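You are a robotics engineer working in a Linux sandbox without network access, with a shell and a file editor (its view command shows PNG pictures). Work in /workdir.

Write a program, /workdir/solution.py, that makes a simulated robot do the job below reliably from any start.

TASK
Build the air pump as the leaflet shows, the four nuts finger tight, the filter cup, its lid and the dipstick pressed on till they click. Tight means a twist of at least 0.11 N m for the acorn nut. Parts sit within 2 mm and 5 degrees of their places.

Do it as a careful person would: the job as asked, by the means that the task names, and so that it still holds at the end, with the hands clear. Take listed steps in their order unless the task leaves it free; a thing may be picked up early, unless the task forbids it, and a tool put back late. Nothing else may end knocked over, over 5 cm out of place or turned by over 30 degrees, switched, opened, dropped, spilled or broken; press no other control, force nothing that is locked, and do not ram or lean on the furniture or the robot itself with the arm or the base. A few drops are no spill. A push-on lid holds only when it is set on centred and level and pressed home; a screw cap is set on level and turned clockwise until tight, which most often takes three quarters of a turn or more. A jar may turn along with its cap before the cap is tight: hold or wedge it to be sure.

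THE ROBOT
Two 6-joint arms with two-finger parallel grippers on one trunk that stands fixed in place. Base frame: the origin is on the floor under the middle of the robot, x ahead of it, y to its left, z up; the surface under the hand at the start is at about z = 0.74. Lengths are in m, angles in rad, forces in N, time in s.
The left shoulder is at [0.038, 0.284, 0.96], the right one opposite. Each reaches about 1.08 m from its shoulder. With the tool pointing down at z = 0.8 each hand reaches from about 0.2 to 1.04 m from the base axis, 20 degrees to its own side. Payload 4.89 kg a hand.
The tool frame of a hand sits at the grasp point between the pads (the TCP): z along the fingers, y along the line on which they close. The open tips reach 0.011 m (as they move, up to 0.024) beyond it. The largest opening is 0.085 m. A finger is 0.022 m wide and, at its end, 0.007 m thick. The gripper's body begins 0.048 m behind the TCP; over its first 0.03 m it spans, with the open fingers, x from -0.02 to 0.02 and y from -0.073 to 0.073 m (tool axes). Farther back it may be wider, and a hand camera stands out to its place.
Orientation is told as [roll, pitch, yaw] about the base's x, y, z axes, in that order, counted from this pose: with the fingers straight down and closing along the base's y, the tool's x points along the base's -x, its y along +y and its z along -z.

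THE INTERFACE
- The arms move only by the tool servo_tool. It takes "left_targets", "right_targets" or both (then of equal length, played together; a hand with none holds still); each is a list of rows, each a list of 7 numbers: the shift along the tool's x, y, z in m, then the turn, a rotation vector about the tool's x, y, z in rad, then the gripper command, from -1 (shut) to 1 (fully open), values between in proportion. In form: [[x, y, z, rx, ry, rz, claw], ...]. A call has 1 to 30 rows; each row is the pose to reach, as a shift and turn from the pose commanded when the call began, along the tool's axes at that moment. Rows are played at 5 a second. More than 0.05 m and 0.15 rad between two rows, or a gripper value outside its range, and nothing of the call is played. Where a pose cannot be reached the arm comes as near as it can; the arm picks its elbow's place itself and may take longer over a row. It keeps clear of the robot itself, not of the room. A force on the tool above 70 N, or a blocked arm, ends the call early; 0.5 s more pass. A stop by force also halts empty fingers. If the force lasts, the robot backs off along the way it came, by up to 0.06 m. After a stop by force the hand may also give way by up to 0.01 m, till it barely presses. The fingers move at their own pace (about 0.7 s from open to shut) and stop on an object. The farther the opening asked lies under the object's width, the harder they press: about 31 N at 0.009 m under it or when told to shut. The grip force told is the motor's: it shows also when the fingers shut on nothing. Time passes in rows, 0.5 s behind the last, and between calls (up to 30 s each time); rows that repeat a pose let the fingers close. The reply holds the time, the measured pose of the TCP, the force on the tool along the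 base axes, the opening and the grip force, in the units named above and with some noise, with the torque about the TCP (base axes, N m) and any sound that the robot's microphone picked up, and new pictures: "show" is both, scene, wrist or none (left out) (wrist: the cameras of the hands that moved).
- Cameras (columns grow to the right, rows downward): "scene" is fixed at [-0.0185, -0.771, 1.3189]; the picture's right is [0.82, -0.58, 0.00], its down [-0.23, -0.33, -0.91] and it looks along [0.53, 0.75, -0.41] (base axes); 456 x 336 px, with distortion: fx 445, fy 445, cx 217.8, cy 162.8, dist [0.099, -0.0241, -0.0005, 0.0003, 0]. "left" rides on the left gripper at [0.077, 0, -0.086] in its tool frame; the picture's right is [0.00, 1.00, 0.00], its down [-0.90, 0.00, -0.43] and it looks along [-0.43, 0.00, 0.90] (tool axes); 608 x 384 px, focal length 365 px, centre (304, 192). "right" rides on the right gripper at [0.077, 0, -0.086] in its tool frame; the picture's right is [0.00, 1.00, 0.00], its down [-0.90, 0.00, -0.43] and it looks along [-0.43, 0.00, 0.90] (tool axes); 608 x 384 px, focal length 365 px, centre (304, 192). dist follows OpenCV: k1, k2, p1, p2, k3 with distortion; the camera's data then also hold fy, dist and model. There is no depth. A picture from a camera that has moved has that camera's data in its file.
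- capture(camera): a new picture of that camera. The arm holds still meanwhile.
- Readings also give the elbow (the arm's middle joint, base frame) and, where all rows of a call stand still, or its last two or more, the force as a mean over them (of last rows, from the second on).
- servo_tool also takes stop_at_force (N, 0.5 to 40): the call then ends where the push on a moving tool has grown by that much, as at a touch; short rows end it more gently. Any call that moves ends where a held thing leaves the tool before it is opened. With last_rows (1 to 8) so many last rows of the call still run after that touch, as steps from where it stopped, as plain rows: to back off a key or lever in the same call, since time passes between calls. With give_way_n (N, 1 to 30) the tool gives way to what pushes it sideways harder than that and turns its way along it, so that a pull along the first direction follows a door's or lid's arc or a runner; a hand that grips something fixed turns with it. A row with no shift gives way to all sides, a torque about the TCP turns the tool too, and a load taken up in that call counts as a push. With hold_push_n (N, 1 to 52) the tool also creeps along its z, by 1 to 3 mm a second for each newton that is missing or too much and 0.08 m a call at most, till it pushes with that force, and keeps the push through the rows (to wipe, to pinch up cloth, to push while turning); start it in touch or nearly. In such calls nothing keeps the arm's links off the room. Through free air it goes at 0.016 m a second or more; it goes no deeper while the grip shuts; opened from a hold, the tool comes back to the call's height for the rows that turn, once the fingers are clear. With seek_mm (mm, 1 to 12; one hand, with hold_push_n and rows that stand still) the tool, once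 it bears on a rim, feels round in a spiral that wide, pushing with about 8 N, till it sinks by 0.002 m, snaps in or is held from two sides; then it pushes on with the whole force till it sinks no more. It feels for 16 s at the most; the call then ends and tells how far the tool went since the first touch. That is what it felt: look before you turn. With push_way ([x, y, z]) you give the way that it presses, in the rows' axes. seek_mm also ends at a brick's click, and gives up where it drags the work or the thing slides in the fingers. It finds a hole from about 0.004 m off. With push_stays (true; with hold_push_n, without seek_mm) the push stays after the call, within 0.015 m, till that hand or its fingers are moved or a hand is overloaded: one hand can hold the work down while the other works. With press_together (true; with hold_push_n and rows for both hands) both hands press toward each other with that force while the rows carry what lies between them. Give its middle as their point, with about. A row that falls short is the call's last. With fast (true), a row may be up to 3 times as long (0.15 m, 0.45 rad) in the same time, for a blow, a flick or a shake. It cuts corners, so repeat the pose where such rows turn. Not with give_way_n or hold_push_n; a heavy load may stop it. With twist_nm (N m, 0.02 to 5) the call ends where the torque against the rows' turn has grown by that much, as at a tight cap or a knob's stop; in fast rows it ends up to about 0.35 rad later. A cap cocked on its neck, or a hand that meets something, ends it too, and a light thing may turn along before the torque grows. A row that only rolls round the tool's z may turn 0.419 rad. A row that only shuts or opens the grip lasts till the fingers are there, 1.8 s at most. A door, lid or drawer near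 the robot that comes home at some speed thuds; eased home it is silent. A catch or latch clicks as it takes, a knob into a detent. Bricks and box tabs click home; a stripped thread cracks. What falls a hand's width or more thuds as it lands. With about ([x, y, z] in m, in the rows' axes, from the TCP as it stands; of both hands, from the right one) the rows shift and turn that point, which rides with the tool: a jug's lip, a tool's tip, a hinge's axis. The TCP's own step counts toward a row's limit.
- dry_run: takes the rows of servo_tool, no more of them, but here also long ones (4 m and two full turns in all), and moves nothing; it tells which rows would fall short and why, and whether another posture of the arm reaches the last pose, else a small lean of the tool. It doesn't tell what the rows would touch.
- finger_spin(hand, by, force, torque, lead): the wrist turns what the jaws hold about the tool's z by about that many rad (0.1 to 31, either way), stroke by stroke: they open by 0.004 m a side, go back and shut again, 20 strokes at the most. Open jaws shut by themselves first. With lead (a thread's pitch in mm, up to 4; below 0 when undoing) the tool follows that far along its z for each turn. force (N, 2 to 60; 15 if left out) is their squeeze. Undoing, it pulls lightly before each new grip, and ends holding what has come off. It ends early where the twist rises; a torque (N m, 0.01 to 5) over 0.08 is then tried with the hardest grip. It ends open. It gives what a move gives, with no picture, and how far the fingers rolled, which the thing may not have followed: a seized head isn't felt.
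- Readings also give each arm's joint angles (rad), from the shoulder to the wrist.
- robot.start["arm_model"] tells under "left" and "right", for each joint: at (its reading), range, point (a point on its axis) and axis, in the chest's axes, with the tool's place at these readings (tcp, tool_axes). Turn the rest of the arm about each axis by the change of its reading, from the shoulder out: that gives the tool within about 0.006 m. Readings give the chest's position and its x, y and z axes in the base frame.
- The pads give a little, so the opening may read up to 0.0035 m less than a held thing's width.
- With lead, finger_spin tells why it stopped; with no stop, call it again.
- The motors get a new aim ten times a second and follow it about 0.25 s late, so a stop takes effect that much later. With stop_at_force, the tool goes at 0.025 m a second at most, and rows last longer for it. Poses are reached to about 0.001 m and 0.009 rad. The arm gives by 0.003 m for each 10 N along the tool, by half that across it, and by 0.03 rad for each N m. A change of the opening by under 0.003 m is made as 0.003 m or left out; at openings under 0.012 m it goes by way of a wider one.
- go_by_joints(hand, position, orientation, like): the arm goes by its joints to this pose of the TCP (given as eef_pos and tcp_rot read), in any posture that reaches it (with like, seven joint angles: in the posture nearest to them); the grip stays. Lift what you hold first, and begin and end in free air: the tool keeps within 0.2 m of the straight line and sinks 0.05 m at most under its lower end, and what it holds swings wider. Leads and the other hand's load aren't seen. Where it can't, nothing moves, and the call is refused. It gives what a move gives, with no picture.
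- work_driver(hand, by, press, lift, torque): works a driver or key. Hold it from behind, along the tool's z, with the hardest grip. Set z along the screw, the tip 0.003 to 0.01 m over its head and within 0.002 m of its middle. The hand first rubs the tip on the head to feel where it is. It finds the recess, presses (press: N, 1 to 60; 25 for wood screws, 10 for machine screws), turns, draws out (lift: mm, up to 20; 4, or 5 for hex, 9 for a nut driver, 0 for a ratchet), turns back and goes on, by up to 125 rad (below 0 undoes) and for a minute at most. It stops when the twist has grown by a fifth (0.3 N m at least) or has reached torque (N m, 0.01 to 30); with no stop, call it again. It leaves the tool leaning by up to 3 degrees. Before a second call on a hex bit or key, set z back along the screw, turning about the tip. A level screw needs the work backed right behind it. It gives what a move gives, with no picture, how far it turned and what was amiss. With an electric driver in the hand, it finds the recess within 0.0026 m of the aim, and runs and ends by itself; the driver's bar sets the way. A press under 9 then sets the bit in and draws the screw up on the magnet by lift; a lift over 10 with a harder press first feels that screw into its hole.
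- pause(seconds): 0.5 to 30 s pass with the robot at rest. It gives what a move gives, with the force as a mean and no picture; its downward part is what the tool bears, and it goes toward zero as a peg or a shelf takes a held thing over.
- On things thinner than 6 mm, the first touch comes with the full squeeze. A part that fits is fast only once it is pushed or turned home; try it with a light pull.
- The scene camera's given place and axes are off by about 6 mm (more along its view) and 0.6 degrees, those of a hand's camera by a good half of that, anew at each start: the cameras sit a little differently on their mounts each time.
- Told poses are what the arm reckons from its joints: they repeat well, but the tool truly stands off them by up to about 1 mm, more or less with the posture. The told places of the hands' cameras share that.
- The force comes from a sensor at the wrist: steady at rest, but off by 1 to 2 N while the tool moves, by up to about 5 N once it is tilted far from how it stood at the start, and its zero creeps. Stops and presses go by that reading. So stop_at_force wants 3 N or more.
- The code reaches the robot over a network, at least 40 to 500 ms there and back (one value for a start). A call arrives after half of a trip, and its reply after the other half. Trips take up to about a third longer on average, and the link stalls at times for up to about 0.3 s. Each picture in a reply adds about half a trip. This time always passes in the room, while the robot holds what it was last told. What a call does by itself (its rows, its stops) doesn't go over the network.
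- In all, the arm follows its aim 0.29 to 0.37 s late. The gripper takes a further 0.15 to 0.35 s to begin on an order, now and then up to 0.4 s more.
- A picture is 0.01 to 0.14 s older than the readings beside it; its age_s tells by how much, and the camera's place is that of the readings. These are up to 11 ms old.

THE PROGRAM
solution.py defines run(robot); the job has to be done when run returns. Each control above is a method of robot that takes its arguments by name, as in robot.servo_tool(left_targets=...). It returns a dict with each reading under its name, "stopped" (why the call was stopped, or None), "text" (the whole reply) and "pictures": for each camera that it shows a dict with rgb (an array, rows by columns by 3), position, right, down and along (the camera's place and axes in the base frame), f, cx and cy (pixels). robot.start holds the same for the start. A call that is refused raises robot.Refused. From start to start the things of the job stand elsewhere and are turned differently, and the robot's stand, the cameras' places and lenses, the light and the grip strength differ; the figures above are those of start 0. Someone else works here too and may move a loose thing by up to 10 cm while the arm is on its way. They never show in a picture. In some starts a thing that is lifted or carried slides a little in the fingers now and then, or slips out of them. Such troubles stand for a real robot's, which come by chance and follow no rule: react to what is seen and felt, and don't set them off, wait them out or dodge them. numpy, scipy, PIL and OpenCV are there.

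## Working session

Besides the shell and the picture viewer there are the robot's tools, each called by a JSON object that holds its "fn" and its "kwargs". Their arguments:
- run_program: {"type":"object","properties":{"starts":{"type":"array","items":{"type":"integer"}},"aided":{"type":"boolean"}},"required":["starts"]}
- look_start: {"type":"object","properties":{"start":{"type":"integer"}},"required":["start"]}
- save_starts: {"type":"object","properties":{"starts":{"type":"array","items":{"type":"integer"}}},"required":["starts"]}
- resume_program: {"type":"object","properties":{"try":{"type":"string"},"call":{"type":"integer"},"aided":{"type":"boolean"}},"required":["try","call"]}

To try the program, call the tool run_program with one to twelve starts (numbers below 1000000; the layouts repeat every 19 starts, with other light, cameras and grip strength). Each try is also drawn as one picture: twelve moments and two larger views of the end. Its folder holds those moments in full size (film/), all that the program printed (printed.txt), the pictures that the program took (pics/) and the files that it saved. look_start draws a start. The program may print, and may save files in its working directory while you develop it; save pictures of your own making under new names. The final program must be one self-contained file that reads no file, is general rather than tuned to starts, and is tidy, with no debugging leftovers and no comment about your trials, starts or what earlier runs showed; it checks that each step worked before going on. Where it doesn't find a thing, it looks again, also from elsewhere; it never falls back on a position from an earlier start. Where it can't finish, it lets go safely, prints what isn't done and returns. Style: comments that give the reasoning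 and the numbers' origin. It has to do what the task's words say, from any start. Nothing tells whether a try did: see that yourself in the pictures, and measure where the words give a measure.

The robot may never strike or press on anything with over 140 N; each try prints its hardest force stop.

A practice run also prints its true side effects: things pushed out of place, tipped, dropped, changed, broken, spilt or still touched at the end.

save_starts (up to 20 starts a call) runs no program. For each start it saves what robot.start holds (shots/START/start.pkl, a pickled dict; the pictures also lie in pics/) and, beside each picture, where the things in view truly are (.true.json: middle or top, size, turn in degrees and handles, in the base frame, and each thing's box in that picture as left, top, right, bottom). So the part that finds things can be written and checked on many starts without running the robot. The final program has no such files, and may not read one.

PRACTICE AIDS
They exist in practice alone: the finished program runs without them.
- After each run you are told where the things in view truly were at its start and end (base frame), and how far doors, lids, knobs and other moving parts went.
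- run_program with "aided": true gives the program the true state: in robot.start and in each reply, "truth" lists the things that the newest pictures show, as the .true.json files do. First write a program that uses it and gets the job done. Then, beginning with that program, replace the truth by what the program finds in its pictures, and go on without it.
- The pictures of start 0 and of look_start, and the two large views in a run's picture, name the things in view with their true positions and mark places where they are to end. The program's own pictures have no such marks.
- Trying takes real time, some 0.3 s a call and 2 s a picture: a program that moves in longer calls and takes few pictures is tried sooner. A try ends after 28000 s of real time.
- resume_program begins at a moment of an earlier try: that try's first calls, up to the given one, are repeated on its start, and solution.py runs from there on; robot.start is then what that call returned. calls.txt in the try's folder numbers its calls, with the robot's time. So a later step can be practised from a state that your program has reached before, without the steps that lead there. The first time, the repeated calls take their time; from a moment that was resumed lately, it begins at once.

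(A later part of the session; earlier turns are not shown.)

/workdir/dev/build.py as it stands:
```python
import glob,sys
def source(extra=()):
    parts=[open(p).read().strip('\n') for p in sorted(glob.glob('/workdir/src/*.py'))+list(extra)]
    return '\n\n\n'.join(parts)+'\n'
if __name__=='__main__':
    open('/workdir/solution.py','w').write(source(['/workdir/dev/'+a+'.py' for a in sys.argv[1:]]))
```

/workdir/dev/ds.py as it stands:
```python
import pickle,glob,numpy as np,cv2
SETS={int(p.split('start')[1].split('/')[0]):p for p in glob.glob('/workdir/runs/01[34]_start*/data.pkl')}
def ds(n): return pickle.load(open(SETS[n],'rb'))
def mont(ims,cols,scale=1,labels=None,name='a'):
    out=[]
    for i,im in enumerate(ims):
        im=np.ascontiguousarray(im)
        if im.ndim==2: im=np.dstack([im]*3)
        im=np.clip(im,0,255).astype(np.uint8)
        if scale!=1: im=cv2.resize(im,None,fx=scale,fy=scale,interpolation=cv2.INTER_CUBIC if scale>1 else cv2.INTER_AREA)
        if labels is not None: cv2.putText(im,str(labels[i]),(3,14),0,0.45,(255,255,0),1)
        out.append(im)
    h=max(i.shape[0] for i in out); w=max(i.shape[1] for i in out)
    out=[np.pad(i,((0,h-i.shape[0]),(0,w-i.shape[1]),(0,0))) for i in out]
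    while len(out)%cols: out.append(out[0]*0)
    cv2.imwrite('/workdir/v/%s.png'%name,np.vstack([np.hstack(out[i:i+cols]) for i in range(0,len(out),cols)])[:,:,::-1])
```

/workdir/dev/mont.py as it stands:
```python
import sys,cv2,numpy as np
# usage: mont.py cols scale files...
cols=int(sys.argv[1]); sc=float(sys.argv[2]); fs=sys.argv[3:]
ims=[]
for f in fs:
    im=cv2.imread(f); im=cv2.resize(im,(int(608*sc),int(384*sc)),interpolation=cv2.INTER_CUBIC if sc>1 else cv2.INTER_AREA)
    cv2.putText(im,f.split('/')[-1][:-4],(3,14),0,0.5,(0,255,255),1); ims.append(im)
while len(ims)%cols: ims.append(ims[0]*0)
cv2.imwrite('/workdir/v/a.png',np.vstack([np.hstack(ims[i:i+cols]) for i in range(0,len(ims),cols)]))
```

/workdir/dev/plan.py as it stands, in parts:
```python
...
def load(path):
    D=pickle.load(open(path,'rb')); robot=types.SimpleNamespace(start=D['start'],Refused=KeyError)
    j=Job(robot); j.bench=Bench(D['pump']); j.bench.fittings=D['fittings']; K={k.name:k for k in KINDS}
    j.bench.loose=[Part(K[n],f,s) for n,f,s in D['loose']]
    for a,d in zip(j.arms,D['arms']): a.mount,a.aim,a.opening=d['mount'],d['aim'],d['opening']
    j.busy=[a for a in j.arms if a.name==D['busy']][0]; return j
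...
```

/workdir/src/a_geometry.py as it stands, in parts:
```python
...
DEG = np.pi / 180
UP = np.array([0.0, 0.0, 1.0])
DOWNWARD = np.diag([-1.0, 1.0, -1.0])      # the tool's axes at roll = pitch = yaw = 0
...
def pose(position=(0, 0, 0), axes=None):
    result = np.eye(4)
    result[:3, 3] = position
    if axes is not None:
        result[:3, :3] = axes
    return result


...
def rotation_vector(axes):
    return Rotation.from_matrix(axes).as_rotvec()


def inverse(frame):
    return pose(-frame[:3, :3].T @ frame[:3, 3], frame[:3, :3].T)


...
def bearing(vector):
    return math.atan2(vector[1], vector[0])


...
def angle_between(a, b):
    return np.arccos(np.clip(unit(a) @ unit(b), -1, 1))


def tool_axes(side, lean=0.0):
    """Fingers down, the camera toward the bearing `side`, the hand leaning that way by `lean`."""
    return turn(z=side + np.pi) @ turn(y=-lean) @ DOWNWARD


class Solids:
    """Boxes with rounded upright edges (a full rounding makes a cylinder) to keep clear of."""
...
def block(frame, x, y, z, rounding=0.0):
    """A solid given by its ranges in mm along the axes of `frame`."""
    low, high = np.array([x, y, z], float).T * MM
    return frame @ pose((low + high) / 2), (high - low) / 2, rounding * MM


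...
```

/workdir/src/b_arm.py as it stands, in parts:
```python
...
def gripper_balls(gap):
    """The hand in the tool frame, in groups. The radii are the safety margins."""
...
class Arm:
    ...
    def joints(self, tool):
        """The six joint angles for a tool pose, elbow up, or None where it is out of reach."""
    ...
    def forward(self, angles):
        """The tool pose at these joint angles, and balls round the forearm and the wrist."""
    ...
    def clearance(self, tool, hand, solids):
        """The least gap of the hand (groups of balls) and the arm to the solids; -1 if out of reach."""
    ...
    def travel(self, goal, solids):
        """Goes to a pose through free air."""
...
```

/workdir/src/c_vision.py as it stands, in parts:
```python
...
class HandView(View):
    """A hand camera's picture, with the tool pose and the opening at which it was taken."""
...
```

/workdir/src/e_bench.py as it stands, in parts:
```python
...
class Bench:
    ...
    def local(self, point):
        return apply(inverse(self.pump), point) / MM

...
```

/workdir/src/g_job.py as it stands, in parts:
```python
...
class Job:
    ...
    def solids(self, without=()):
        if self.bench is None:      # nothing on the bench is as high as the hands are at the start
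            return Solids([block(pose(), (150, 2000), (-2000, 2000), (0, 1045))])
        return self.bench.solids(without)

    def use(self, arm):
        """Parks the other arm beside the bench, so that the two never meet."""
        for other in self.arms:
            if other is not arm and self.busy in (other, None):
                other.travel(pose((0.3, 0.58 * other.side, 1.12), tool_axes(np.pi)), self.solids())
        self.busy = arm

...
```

```bash
cd /workdir && for s in 2 4 6; do cut -c1-170 runs/016_start$s/log.txt | tail -7; echo; done; grep -h -v -E 'settle|grip|choose|update|=====|feel False|lower True' runs/016_start{2,4,6}/log.txt | cut -c1-150
```

```text
  428.7 update #49 [-173.4  334.7   -1.6] yaw-114 tilt0.0 score 0.92 err[ 0.5 -0.1 -0.3] tilt0 [1.2s]
  428.7 choose right  straight=True cost 0.1 open 70 pick [-173.4  334.7   27. ] side-24 lean0 place [  0.   -0.  186.1] side90 lean0 
  432.9 update #50 [-173.4  334.6   -1.1] yaw-114 tilt0.0 score 0.90 err[ 0.5 -0.3  0.2] tilt0 
  434.2   ! play Refused row 1 steps farther than a row can; nothing moved
  434.2   ! settle Refused row 1 steps farther than a row can; nothing moved
  434.2   ! install Refused row 1 steps farther than a row can; nothing moved
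  445.9 end, cpu 68 calls 175 pics 51

  166.2 update #21 [-148.9  296.5   -0.3] yaw155 tilt0.0 score 0.94 err[-0.  -0.2  0.3] tilt0 [1.4s]
  166.2 choose right  straight=True cost 0.6 open 70 pick [-148.9  296.5   57.3] side-115 lean0 place [  0.    0.  143.6] side-90 lean0 
  170.5 update #22 [-148.9  296.6   -0.4] yaw155 tilt0.0 score 0.94 err[ 0.1 -0.2  0.1] tilt0 
  171.7   ! play Refused row 1 steps farther than a row can; nothing moved
  171.7   ! settle Refused row 1 steps farther than a row can; nothing moved
  171.7   ! install Refused row 1 steps farther than a row can; nothing moved
  181.2 end, cpu 44 calls 61 pics 23

  205.5 seen_on #24 off [-0.3  0.1  0.2] tilt 0.2 seat:err[-0.5 -0.1 -0.3] tilt0 
  205.5 ===== copper gasket calls 74
  205.5 choose NONE [-37.1 303.7  19.5] yaw-4 tilt22.1 
  217.5 update #25 [-36.8 303.8  18.9] yaw-3 tilt21.1 score 0.87 err[-0.7 -0.2 -1.5] tilt21 [2.8s]
  217.5 choose NONE [-36.8 303.8  18.9] yaw-3 tilt21.1 
  217.5   ! install Failed there is no way to grip the copper gasket where it lies
  224.6 end, cpu 49 calls 78 pics 26

   10.2 find_pump [488.5  28.7 741.1] yaw-0 tilt0.0 [3.3s]
  142.7 survey pump [490.3  29.7 740.6] yaw -0.03 offsets [array([0., 0., 0.]), array([ 0.5, -0.8,  0.3])] found 19 missing ['filter cup'] weak [] [38
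  166.3 in_fingers #21 moved(tool) [ 0.1 -0.  -0.2] rot [ 0.2 -0.1 -0.1] support 0.81 (was 0.78) err[ 0.6 -0.8  0.9] tilt0 
  182.3 seen_on #22 off [-0.1  0.4  0.9] tilt 0.7 seat:err[ 0.3 -0.3 -0.1] tilt0 
  205.3 in_fingers #25 moved(tool) [ 0.2 -0.1 -0.3] rot [ 0.  -0.3  0.1] support 0.85 (was 0.73) err[ 0.4 -0.5  0.3] tilt0 
  213.9 feel True by 117.8 -> [  0.1   0.5 143.6] F[ 0.5 -0.1 -3.6] 
  220.2 seen_on #26 off [-0.  -0.1  0.3] tilt 0.3 seat:err[ 0.3 -0.3  0.6] tilt0 
  244.4 in_fingers #29 moved(tool) [ 0.1  0.  -0.1] rot [0.1 0.2 0.1] support 0.81 (was 0.81) err[ 0.4 -0.1  0.5] tilt0 
  260.9 seen_on #31 off [-0.  -0.1  0.5] tilt 0.4 seat:err[ 0.3 -0.3  0.6] tilt0 
  286.4 in_fingers #34 moved(tool) [ 0.1  0.1 -0.5] rot [0.2 0.4 0.1] support 0.79 (was 0.72) err[ 0.   0.1 -0.1] tilt0 
  289.3 in_fingers #35 moved(tool) [ 0.1  0.  -0.1] rot [0.1 0.1 0. ] support 0.80 (was 0.79) err[ 0.5 -0.2  0.4] tilt0 
  299.5 seen_on #36 off [ 0.6 -0.  -0.2] tilt 0.2 seat:err[ 0.3 -0.3  0.6] tilt0 
  335.2 in_fingers #39 moved(tool) [ 0.  -0.   0.1] rot [-0.   1.2  0. ] support 0.71 (was 0.66) err[ 0.9  0.2 -0.6] tilt0 
  343.9 seen_on #40 off [ 0.   0.6 -1.8] tilt 0.1 seat:err[-0.1 -0.7  0.5] tilt0 
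  370.8 in_fingers #43 moved(tool) [0.1 0.1 0. ] rot [ 0.  -0.2 -0. ] support 0.61 (was 0.59) err[1.2 0.4 0.6] tilt0 
  374.9 feel True by 13.4 -> [  0.6  -8.1 186.3] F[-0.6  0.2 -0.1] 
  382.8 seen_on #44 off [-0.4 -0.2  0. ] tilt 0.6 seat:err[0.9 0.1 0.5] tilt0 
  411.6 in_fingers #47 moved(tool) [ 0.4  0.  -0.1] rot [-0.3 -0.3  0. ] support 0.78 (was 0.64) err[ 0.5 -1.   0.8] tilt1 
  422.5 seen_on #48 off [ 0.1 -0.1  0.1] tilt 0.3 seat:err[ 0.3 -0.3  0.4] tilt0 
  434.2   ! play Refused row 1 steps farther than a row can; nothing moved
  434.2   ! install Refused row 1 steps farther than a row can; nothing moved
  445.9 end, cpu 68 calls 175 pics 51
   10.4 find_pump [439.4 -19.7 738.6] yaw-0 tilt0.0 [3.3s]
  100.3 survey pump [440.2 -20.6 740.5] yaw 0.06 offsets [array([0., 0., 0.]), array([0.7, 0. , 0.3])] found 20 missing [] weak [('washer', 0.59), ('i
  148.4 in_fingers #19 moved(tool) [-0.  -0.  -0.1] rot [ 0.3 -0.3 -0.1] support 0.81 (was 0.75) err[ 0.5 -0.3  0.2] tilt1 
  160.7 seen_on #20 off [-0.1 -0.6  1.7] tilt 0.1 seat:err[ 0.2 -0.6 -0.2] tilt0 
  171.7   ! play Refused row 1 steps farther than a row can; nothing moved
  171.7   ! install Refused row 1 steps farther than a row can; nothing moved
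  181.2 end, cpu 44 calls 61 pics 23
   10.3 find_pump [589.7  28.9 739.9] yaw0 tilt0.0 [3.2s]
  106.4 survey pump [589.5  29.9 739.7] yaw -0.05 offsets [array([0., 0., 0.]), array([-0.3,  0.3, -0.7])] found 20 missing [] weak [] [36.5s]
  159.4 in_fingers #19 moved(tool) [ 0.1  0.  -0.5] rot [ 0.2 -0.2 -0. ] support 0.82 (was 0.71) err[ 0.1 -0.2  0. ] tilt1 
  171.3 seen_on #20 off [-0.1 -0.4  0.8] tilt 0.5 seat:err[-0.5 -0.1 -1.1] tilt0 
  190.6 in_fingers #23 moved(tool) [ 0.2 -0.  -0.2] rot [ 0.  -0.4 -0. ] support 0.87 (was 0.77) err[-0.1  0.3 -1. ] tilt0 
  199.2 feel True by 118.1 -> [ -0.2  -0.2 153.8] F[ 0.3  0.3 -4.4] 
  205.5 seen_on #24 off [-0.3  0.1  0.2] tilt 0.2 seat:err[-0.5 -0.1 -0.3] tilt0 
  224.6 end, cpu 49 calls 78 pics 26
```

```bash
cd /workdir && tail -8 runs/016_start4/calls.txt; ls runs/016_start4/film; cd dev; python3 - <<'E'
from plan import *
for run,k in (('016_start4',22),('016_start2',50)):
    j=load(f'/workdir/runs/{run}/bench.pkl'); P=pickle.load(open(f'/workdir/runs/{run}/pics.pkl','rb'))
    for d in P[k-1:k+1]:
        v=HandView(d['pic'],d['position'],d['gap'],d['mount']); print(d['hand'],j.bench.local(v.tool[:3,3]),v.tool[:3,3],bearing(v.tool[:3,0])/DEG,angle_between(v.tool[:3,2],-UP)/DEG,j.arms[1].joints(v.tool))
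print(j.robot.start['arm_model']['right'])
E
python3 mont.py 2 1 ../runs/016_start4/film/1[01]*.png ../runs/016_start2/film/1[01]*.png
```

```text
53 160.7 s servo_tool
54 165.1 s servo_tool
55 166.2 s servo_tool
56 169.3 s servo_tool
57 170.5 s servo_tool
58 171.7 s servo_tool
59 178.6 s servo_tool
60 181.2 s servo_tool
00_0s.png
01_16s.png
02_31s.png
03_42s.png
04_55s.png
05_68s.png
06_79s.png
07_91s.png
08_132s.png
09_147s.png
10_165s.png
11_181s.png
right [-147.03  308.65  264.39] [0.29 0.29 1.  ] -61.567479645378036 9.731222679395033 [ 1.12  0.7   0.96  1.55  1.71 -0.94]
right [-146.93  308.75  263.19] [0.29 0.29 1.  ] -62.08573579025273 9.739209632800094 [ 1.12  0.7   0.96  1.55  1.71 -0.93]
right [-185.22  338.27  228.05] [0.31 0.37 0.97] -32.47633490874011 9.895924793146378 [ 1.16  0.9   0.7   1.58  1.74 -1.42]
right [-179.42  340.67  177.05] [0.31 0.37 0.92] -29.398013961012875 6.15468555987017 [ 1.13  0.92  0.8   1.71  1.68 -1.5 ]
{'at': [-0.03368, -0.19705, 0.0, 1.77186, 1.57621, 1.5694, -0.03299], 'range': [[-2.96706, 2.96706], [-1.65806, 1.95477], [0.0, 0.0], [0.03491, 2.86234], [-1.15192, 4.76475], [-2.96706, 2.96706], [-3.05433, 3.05433]], 'point': [[0.06, -0.42, 0.0], [0.0646, -0.2821, 0.0], [0.0646, -0.2821, 0.0], [-0.0229, -0.4102, 0.4168], [0.3688, -0.4234, 0.4152], [0.3731, -0.2965, 0.4152], [0.4732, -0.2997, 0.3153]], 'axis': [[0.0, 0.0, 1.0], [0.0336, 0.9994, 0.0], [0.0, 0.0, 0.0], [0.0336, 0.9994, 0.0], [-0.0336, -0.9994, 0.0], [-0.9994, 0.0336, -0.0014], [0.0015, 0.0013, -1.0]], 'slides': [False, False, False, False, False, False, False], 'tcp': [0.4734, -0.2995, 0.1733], 'tool_axes': [[-1.0, 0.0007, -0.0015], [0.0007, 1.0, 0.0013], [0.0015, 0.0013, -1.0]]}
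```

View /workdir/v/a.png

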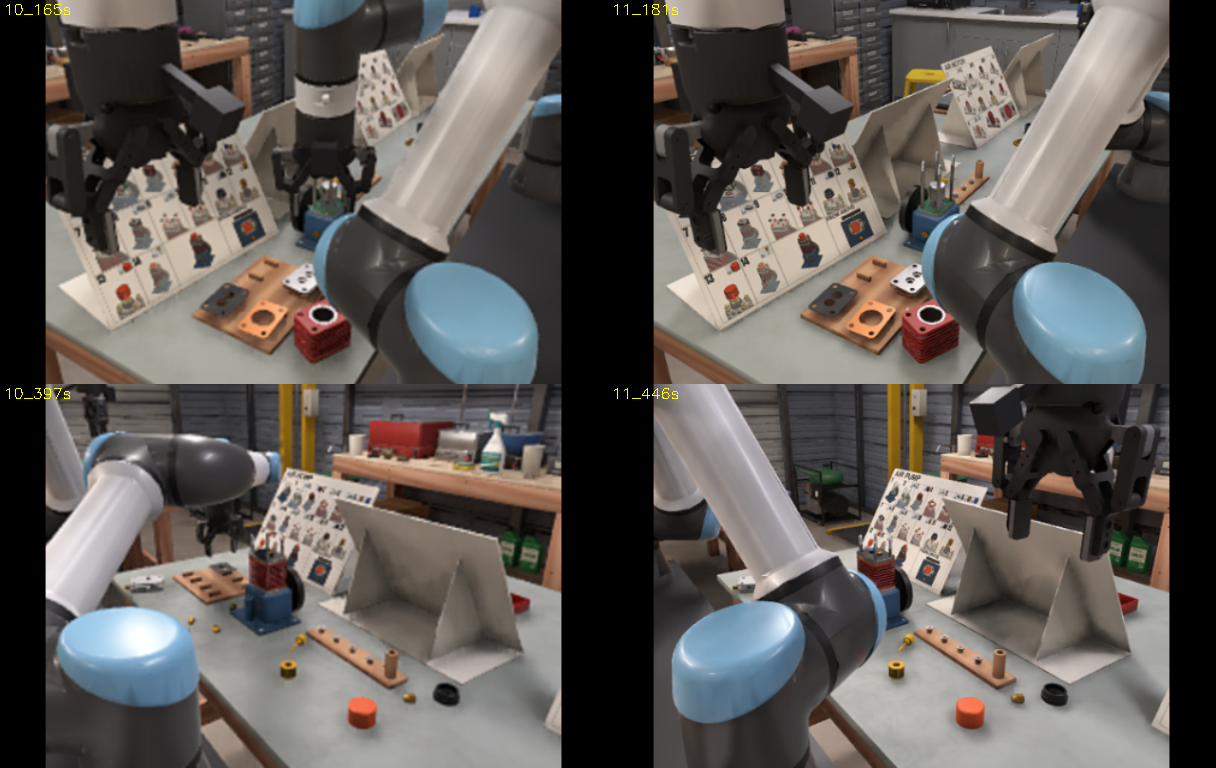

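```bash
cd /workdir && cat > dev/reach.py <<'E'
import pickle
def run(robot):
    job=Job(robot); arm=job.arms[1]; job.use(arm); S=job.solids()
    arm.travel(pose((0.55,-0.15,1.1),DOWNWARD),S)
    rng=np.random.default_rng(1); out=[]
    while len(out)<420:
        far=len(out)<200
        goal=pose(rng.uniform((.2,0.05 if far else -.6,.76),(.6 if far else .9,.52 if far else .3,1.1)),tool_axes(rng.uniform(0,7),rng.uniform(-1,1)*(0.5 if far else 1.05)))
        empty=Solids([block(pose(),(150,2000),(-2000,2000),(0,740))])
        if arm.clearance(goal,gripper_balls(.03),empty)<0.005: continue
        a,b=arm.joints(arm.aim),arm.joints(goal)
        poses=[arm.forward(q)[0] for q in np.linspace(a,b,13)[1:]]; back=inverse(arm.aim)
        rows=[[*map(float,(back@t)[:3,3]),*map(float,rotation_vector((back@t)[:3,:3])),1.0] for t in poses]
        try: r=robot.dry_run(right_targets=rows); r={k:v for k,v in r.items() if k not in ('pictures','truth')}
        except robot.Refused as e: r={'text':'REFUSED '+str(e)}
        out.append((goal,b,r))
    pickle.dump((out,{k:v for k,v in arm.reply.items() if k!='pictures'}),open('reach.pkl','wb'))
E
python3 dev/build.py reach
```

```text
(no output)
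```

{"fn": "run_program", "kwargs": {"starts": [4], "aided": true}}

```text
start 4: the program ran to its end; ended at 58 s after 422 calls; force stops 0; side effects: none; picture: runs/017_start4/film.png
truly, at the start (base frame, m): base gasket middle [0.482, 0.181, 0.762], turned -86.0 degrees; copper gasket middle [0.394, 0.3, 0.762], turned -85.0 degrees; head gasket middle [0.48, 0.295, 0.762], turned -86.0 degrees; valve plate middle [0.386, 0.17, 0.765], turned -95.0 degrees; finned cylinder middle [0.291, 0.276, 0.77], turned -115.0 degrees; intake valve middle [0.395, -0.129, 0.748], turned 156.0 degrees; outlet valve middle [0.4, -0.179, 0.748], turned -44.0 degrees; cylinder head middle [0.306, -0.019, 0.756], turned -45.0 degrees; stud washer middle [0.485, -0.165, 0.76], turned -90.0 degrees; stud washer middle [0.485, -0.215, 0.76], turned -90.0 degrees; stud washer middle [0.485, -0.265, 0.76], turned -90.0 degrees; stud washer middle [0.485, -0.315, 0.76], turned -90.0 degrees; acorn nut middle [0.409, -0.267, 0.747], turned -10.0 degrees; acorn nut middle [0.347, -0.402, 0.747], turned -27.0 degrees; acorn nut middle [0.247, -0.132, 0.747], turned 6.0 degrees; acorn nut middle [0.549, -0.178, 0.747], turned 126.0 degrees
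truly, at the end (base frame, m): base gasket middle [0.482, 0.181, 0.762], turned -86.0 degrees; copper gasket middle [0.394, 0.3, 0.762], turned -85.0 degrees; head gasket middle [0.48, 0.295, 0.762], turned -86.0 degrees; valve plate middle [0.386, 0.17, 0.765], turned -95.0 degrees; finned cylinder middle [0.291, 0.276, 0.77], turned -115.0 degrees; stud washer middle [0.485, -0.165, 0.76], turned -90.0 degrees; stud washer middle [0.485, -0.215, 0.76], turned -90.0 degrees; stud washer middle [0.485, -0.265, 0.76], turned -90.0 degrees; stud washer middle [0.485, -0.315, 0.76], turned -90.0 degrees; filter element middle [0.443, -0.118, 0.751], turned 106.0 degrees; acorn nut middle [0.549, -0.178, 0.747], turned 126.0 degrees; oil dipstick middle [0.548, -0.299, 0.75], turned 149.0 degrees; gear leaflet middle [0.676, -0.24, 0.873], turned 90.0 degrees
```

```bash
cd /workdir/dev && cat > t19.py <<'E'
from env import *
import re,collections
out,rep=pickle.load(open('/workdir/runs/017_start4/reach.pkl','rb'))
print(rep['left_joint angles'],rep['left_elbow'],list(out[0][2]))
C=collections.defaultdict(list)
for g,q,r in out: C[re.sub(r'[-\d.]+','#',re.sub(r'(row [^;]*;? ?)(?=.*row )','',r['text']))[:260]].append((g,q,r))
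for k,v in sorted(C.items(),key=lambda kv:-len(kv[1]))[:8]: print(len(v),v[0][2]['text'][-420:].replace('\n',' | '))
E
python3 t19.py
```

```text
[-1.072, -0.585, 0.0, 2.035, 1.452, 1.571, -1.07] [-0.0461, 0.2109, 1.315] ['stopped', 'text', 'every row is in reach']
315 every row is in reach
49 right hand would fall short: row 12 (row 12: joint 6 at its end (1 is at the shoulder); short by 0.006 m and 0.785 rad; another posture of the arm reaches the last pose)
23 right hand would fall short: row 11, 12 (row 11: the arm would meet the other arm; short by 0.003 m and 0.0 rad; no clear posture reaches the last pose from here; it does with the tool turned by [-0.14, 0.209, -0.017] rad about the base axes)
23 right hand would fall short: row 12 (row 12: the arm would meet the other arm; short by 0.045 m and 0.157 rad; no clear posture reaches the last pose from here)
6 right hand would fall short: row 10, 11, 12 (row 10: joint 6 at its end (1 is at the shoulder); short by 0.009 m and 0.82 rad; no clear posture reaches the last pose from here)
2 right hand would fall short: row 12 (row 12: joint 6 at its end (1 is at the shoulder); short by 0.011 m and 1.1 rad; no clear posture reaches the last pose from here; it does with the tool turned by [0.0, 0.262, 0.0] rad about the base axes)
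1 right hand would fall short: row 12 (row 12: the arm would meet the robot's body; short by 0.015 m and 0.052 rad; no clear posture reaches the last pose from here; it does with the tool turned by [0.017, 0.209, 0.157] rad about the base axes)
1 right hand would fall short: row 12 (row 12: the arm would meet the other arm; short by 0.045 m and 5.777 rad; another posture of the arm reaches the last pose)
```

```bash
cd /workdir && ls && wc -l src/*.py dev/*.py | tail -50
```

```text
dev
pics
runs
shots
solution.py
src
start0
v
   161 src/a_geometry.py
   316 src/b_arm.py
   375 src/c_vision.py
   122 src/d_parts.py
   210 src/e_bench.py
   233 src/f_grasps.py
   444 src/g_job.py
    37 dev/ba.py
     6 dev/build.py
    44 dev/collect0.py
    16 dev/ds.py
    37 dev/env.py
    19 dev/geo.py
    66 dev/lib0.py
   101 dev/log.py
     9 dev/mont.py
    57 dev/plan.py
    34 dev/pumpfit.py
    17 dev/reach.py
     1 dev/stop.py
    18 dev/t1.py
     7 dev/t10.py
    15 dev/t11.py
     7 dev/t12.py
    16 dev/t13.py
    13 dev/t14.py
     7 dev/t15.py
    12 dev/t16.py
    12 dev/t17.py
     9 dev/t18.py
     7 dev/t19.py
    12 dev/t2.py
    61 dev/t3.py
    18 dev/t4.py
    13 dev/t5.py
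    16 dev/t6.py
    73 dev/t7.py
    31 dev/t8.py
     7 dev/t9.py
  2659 total
```

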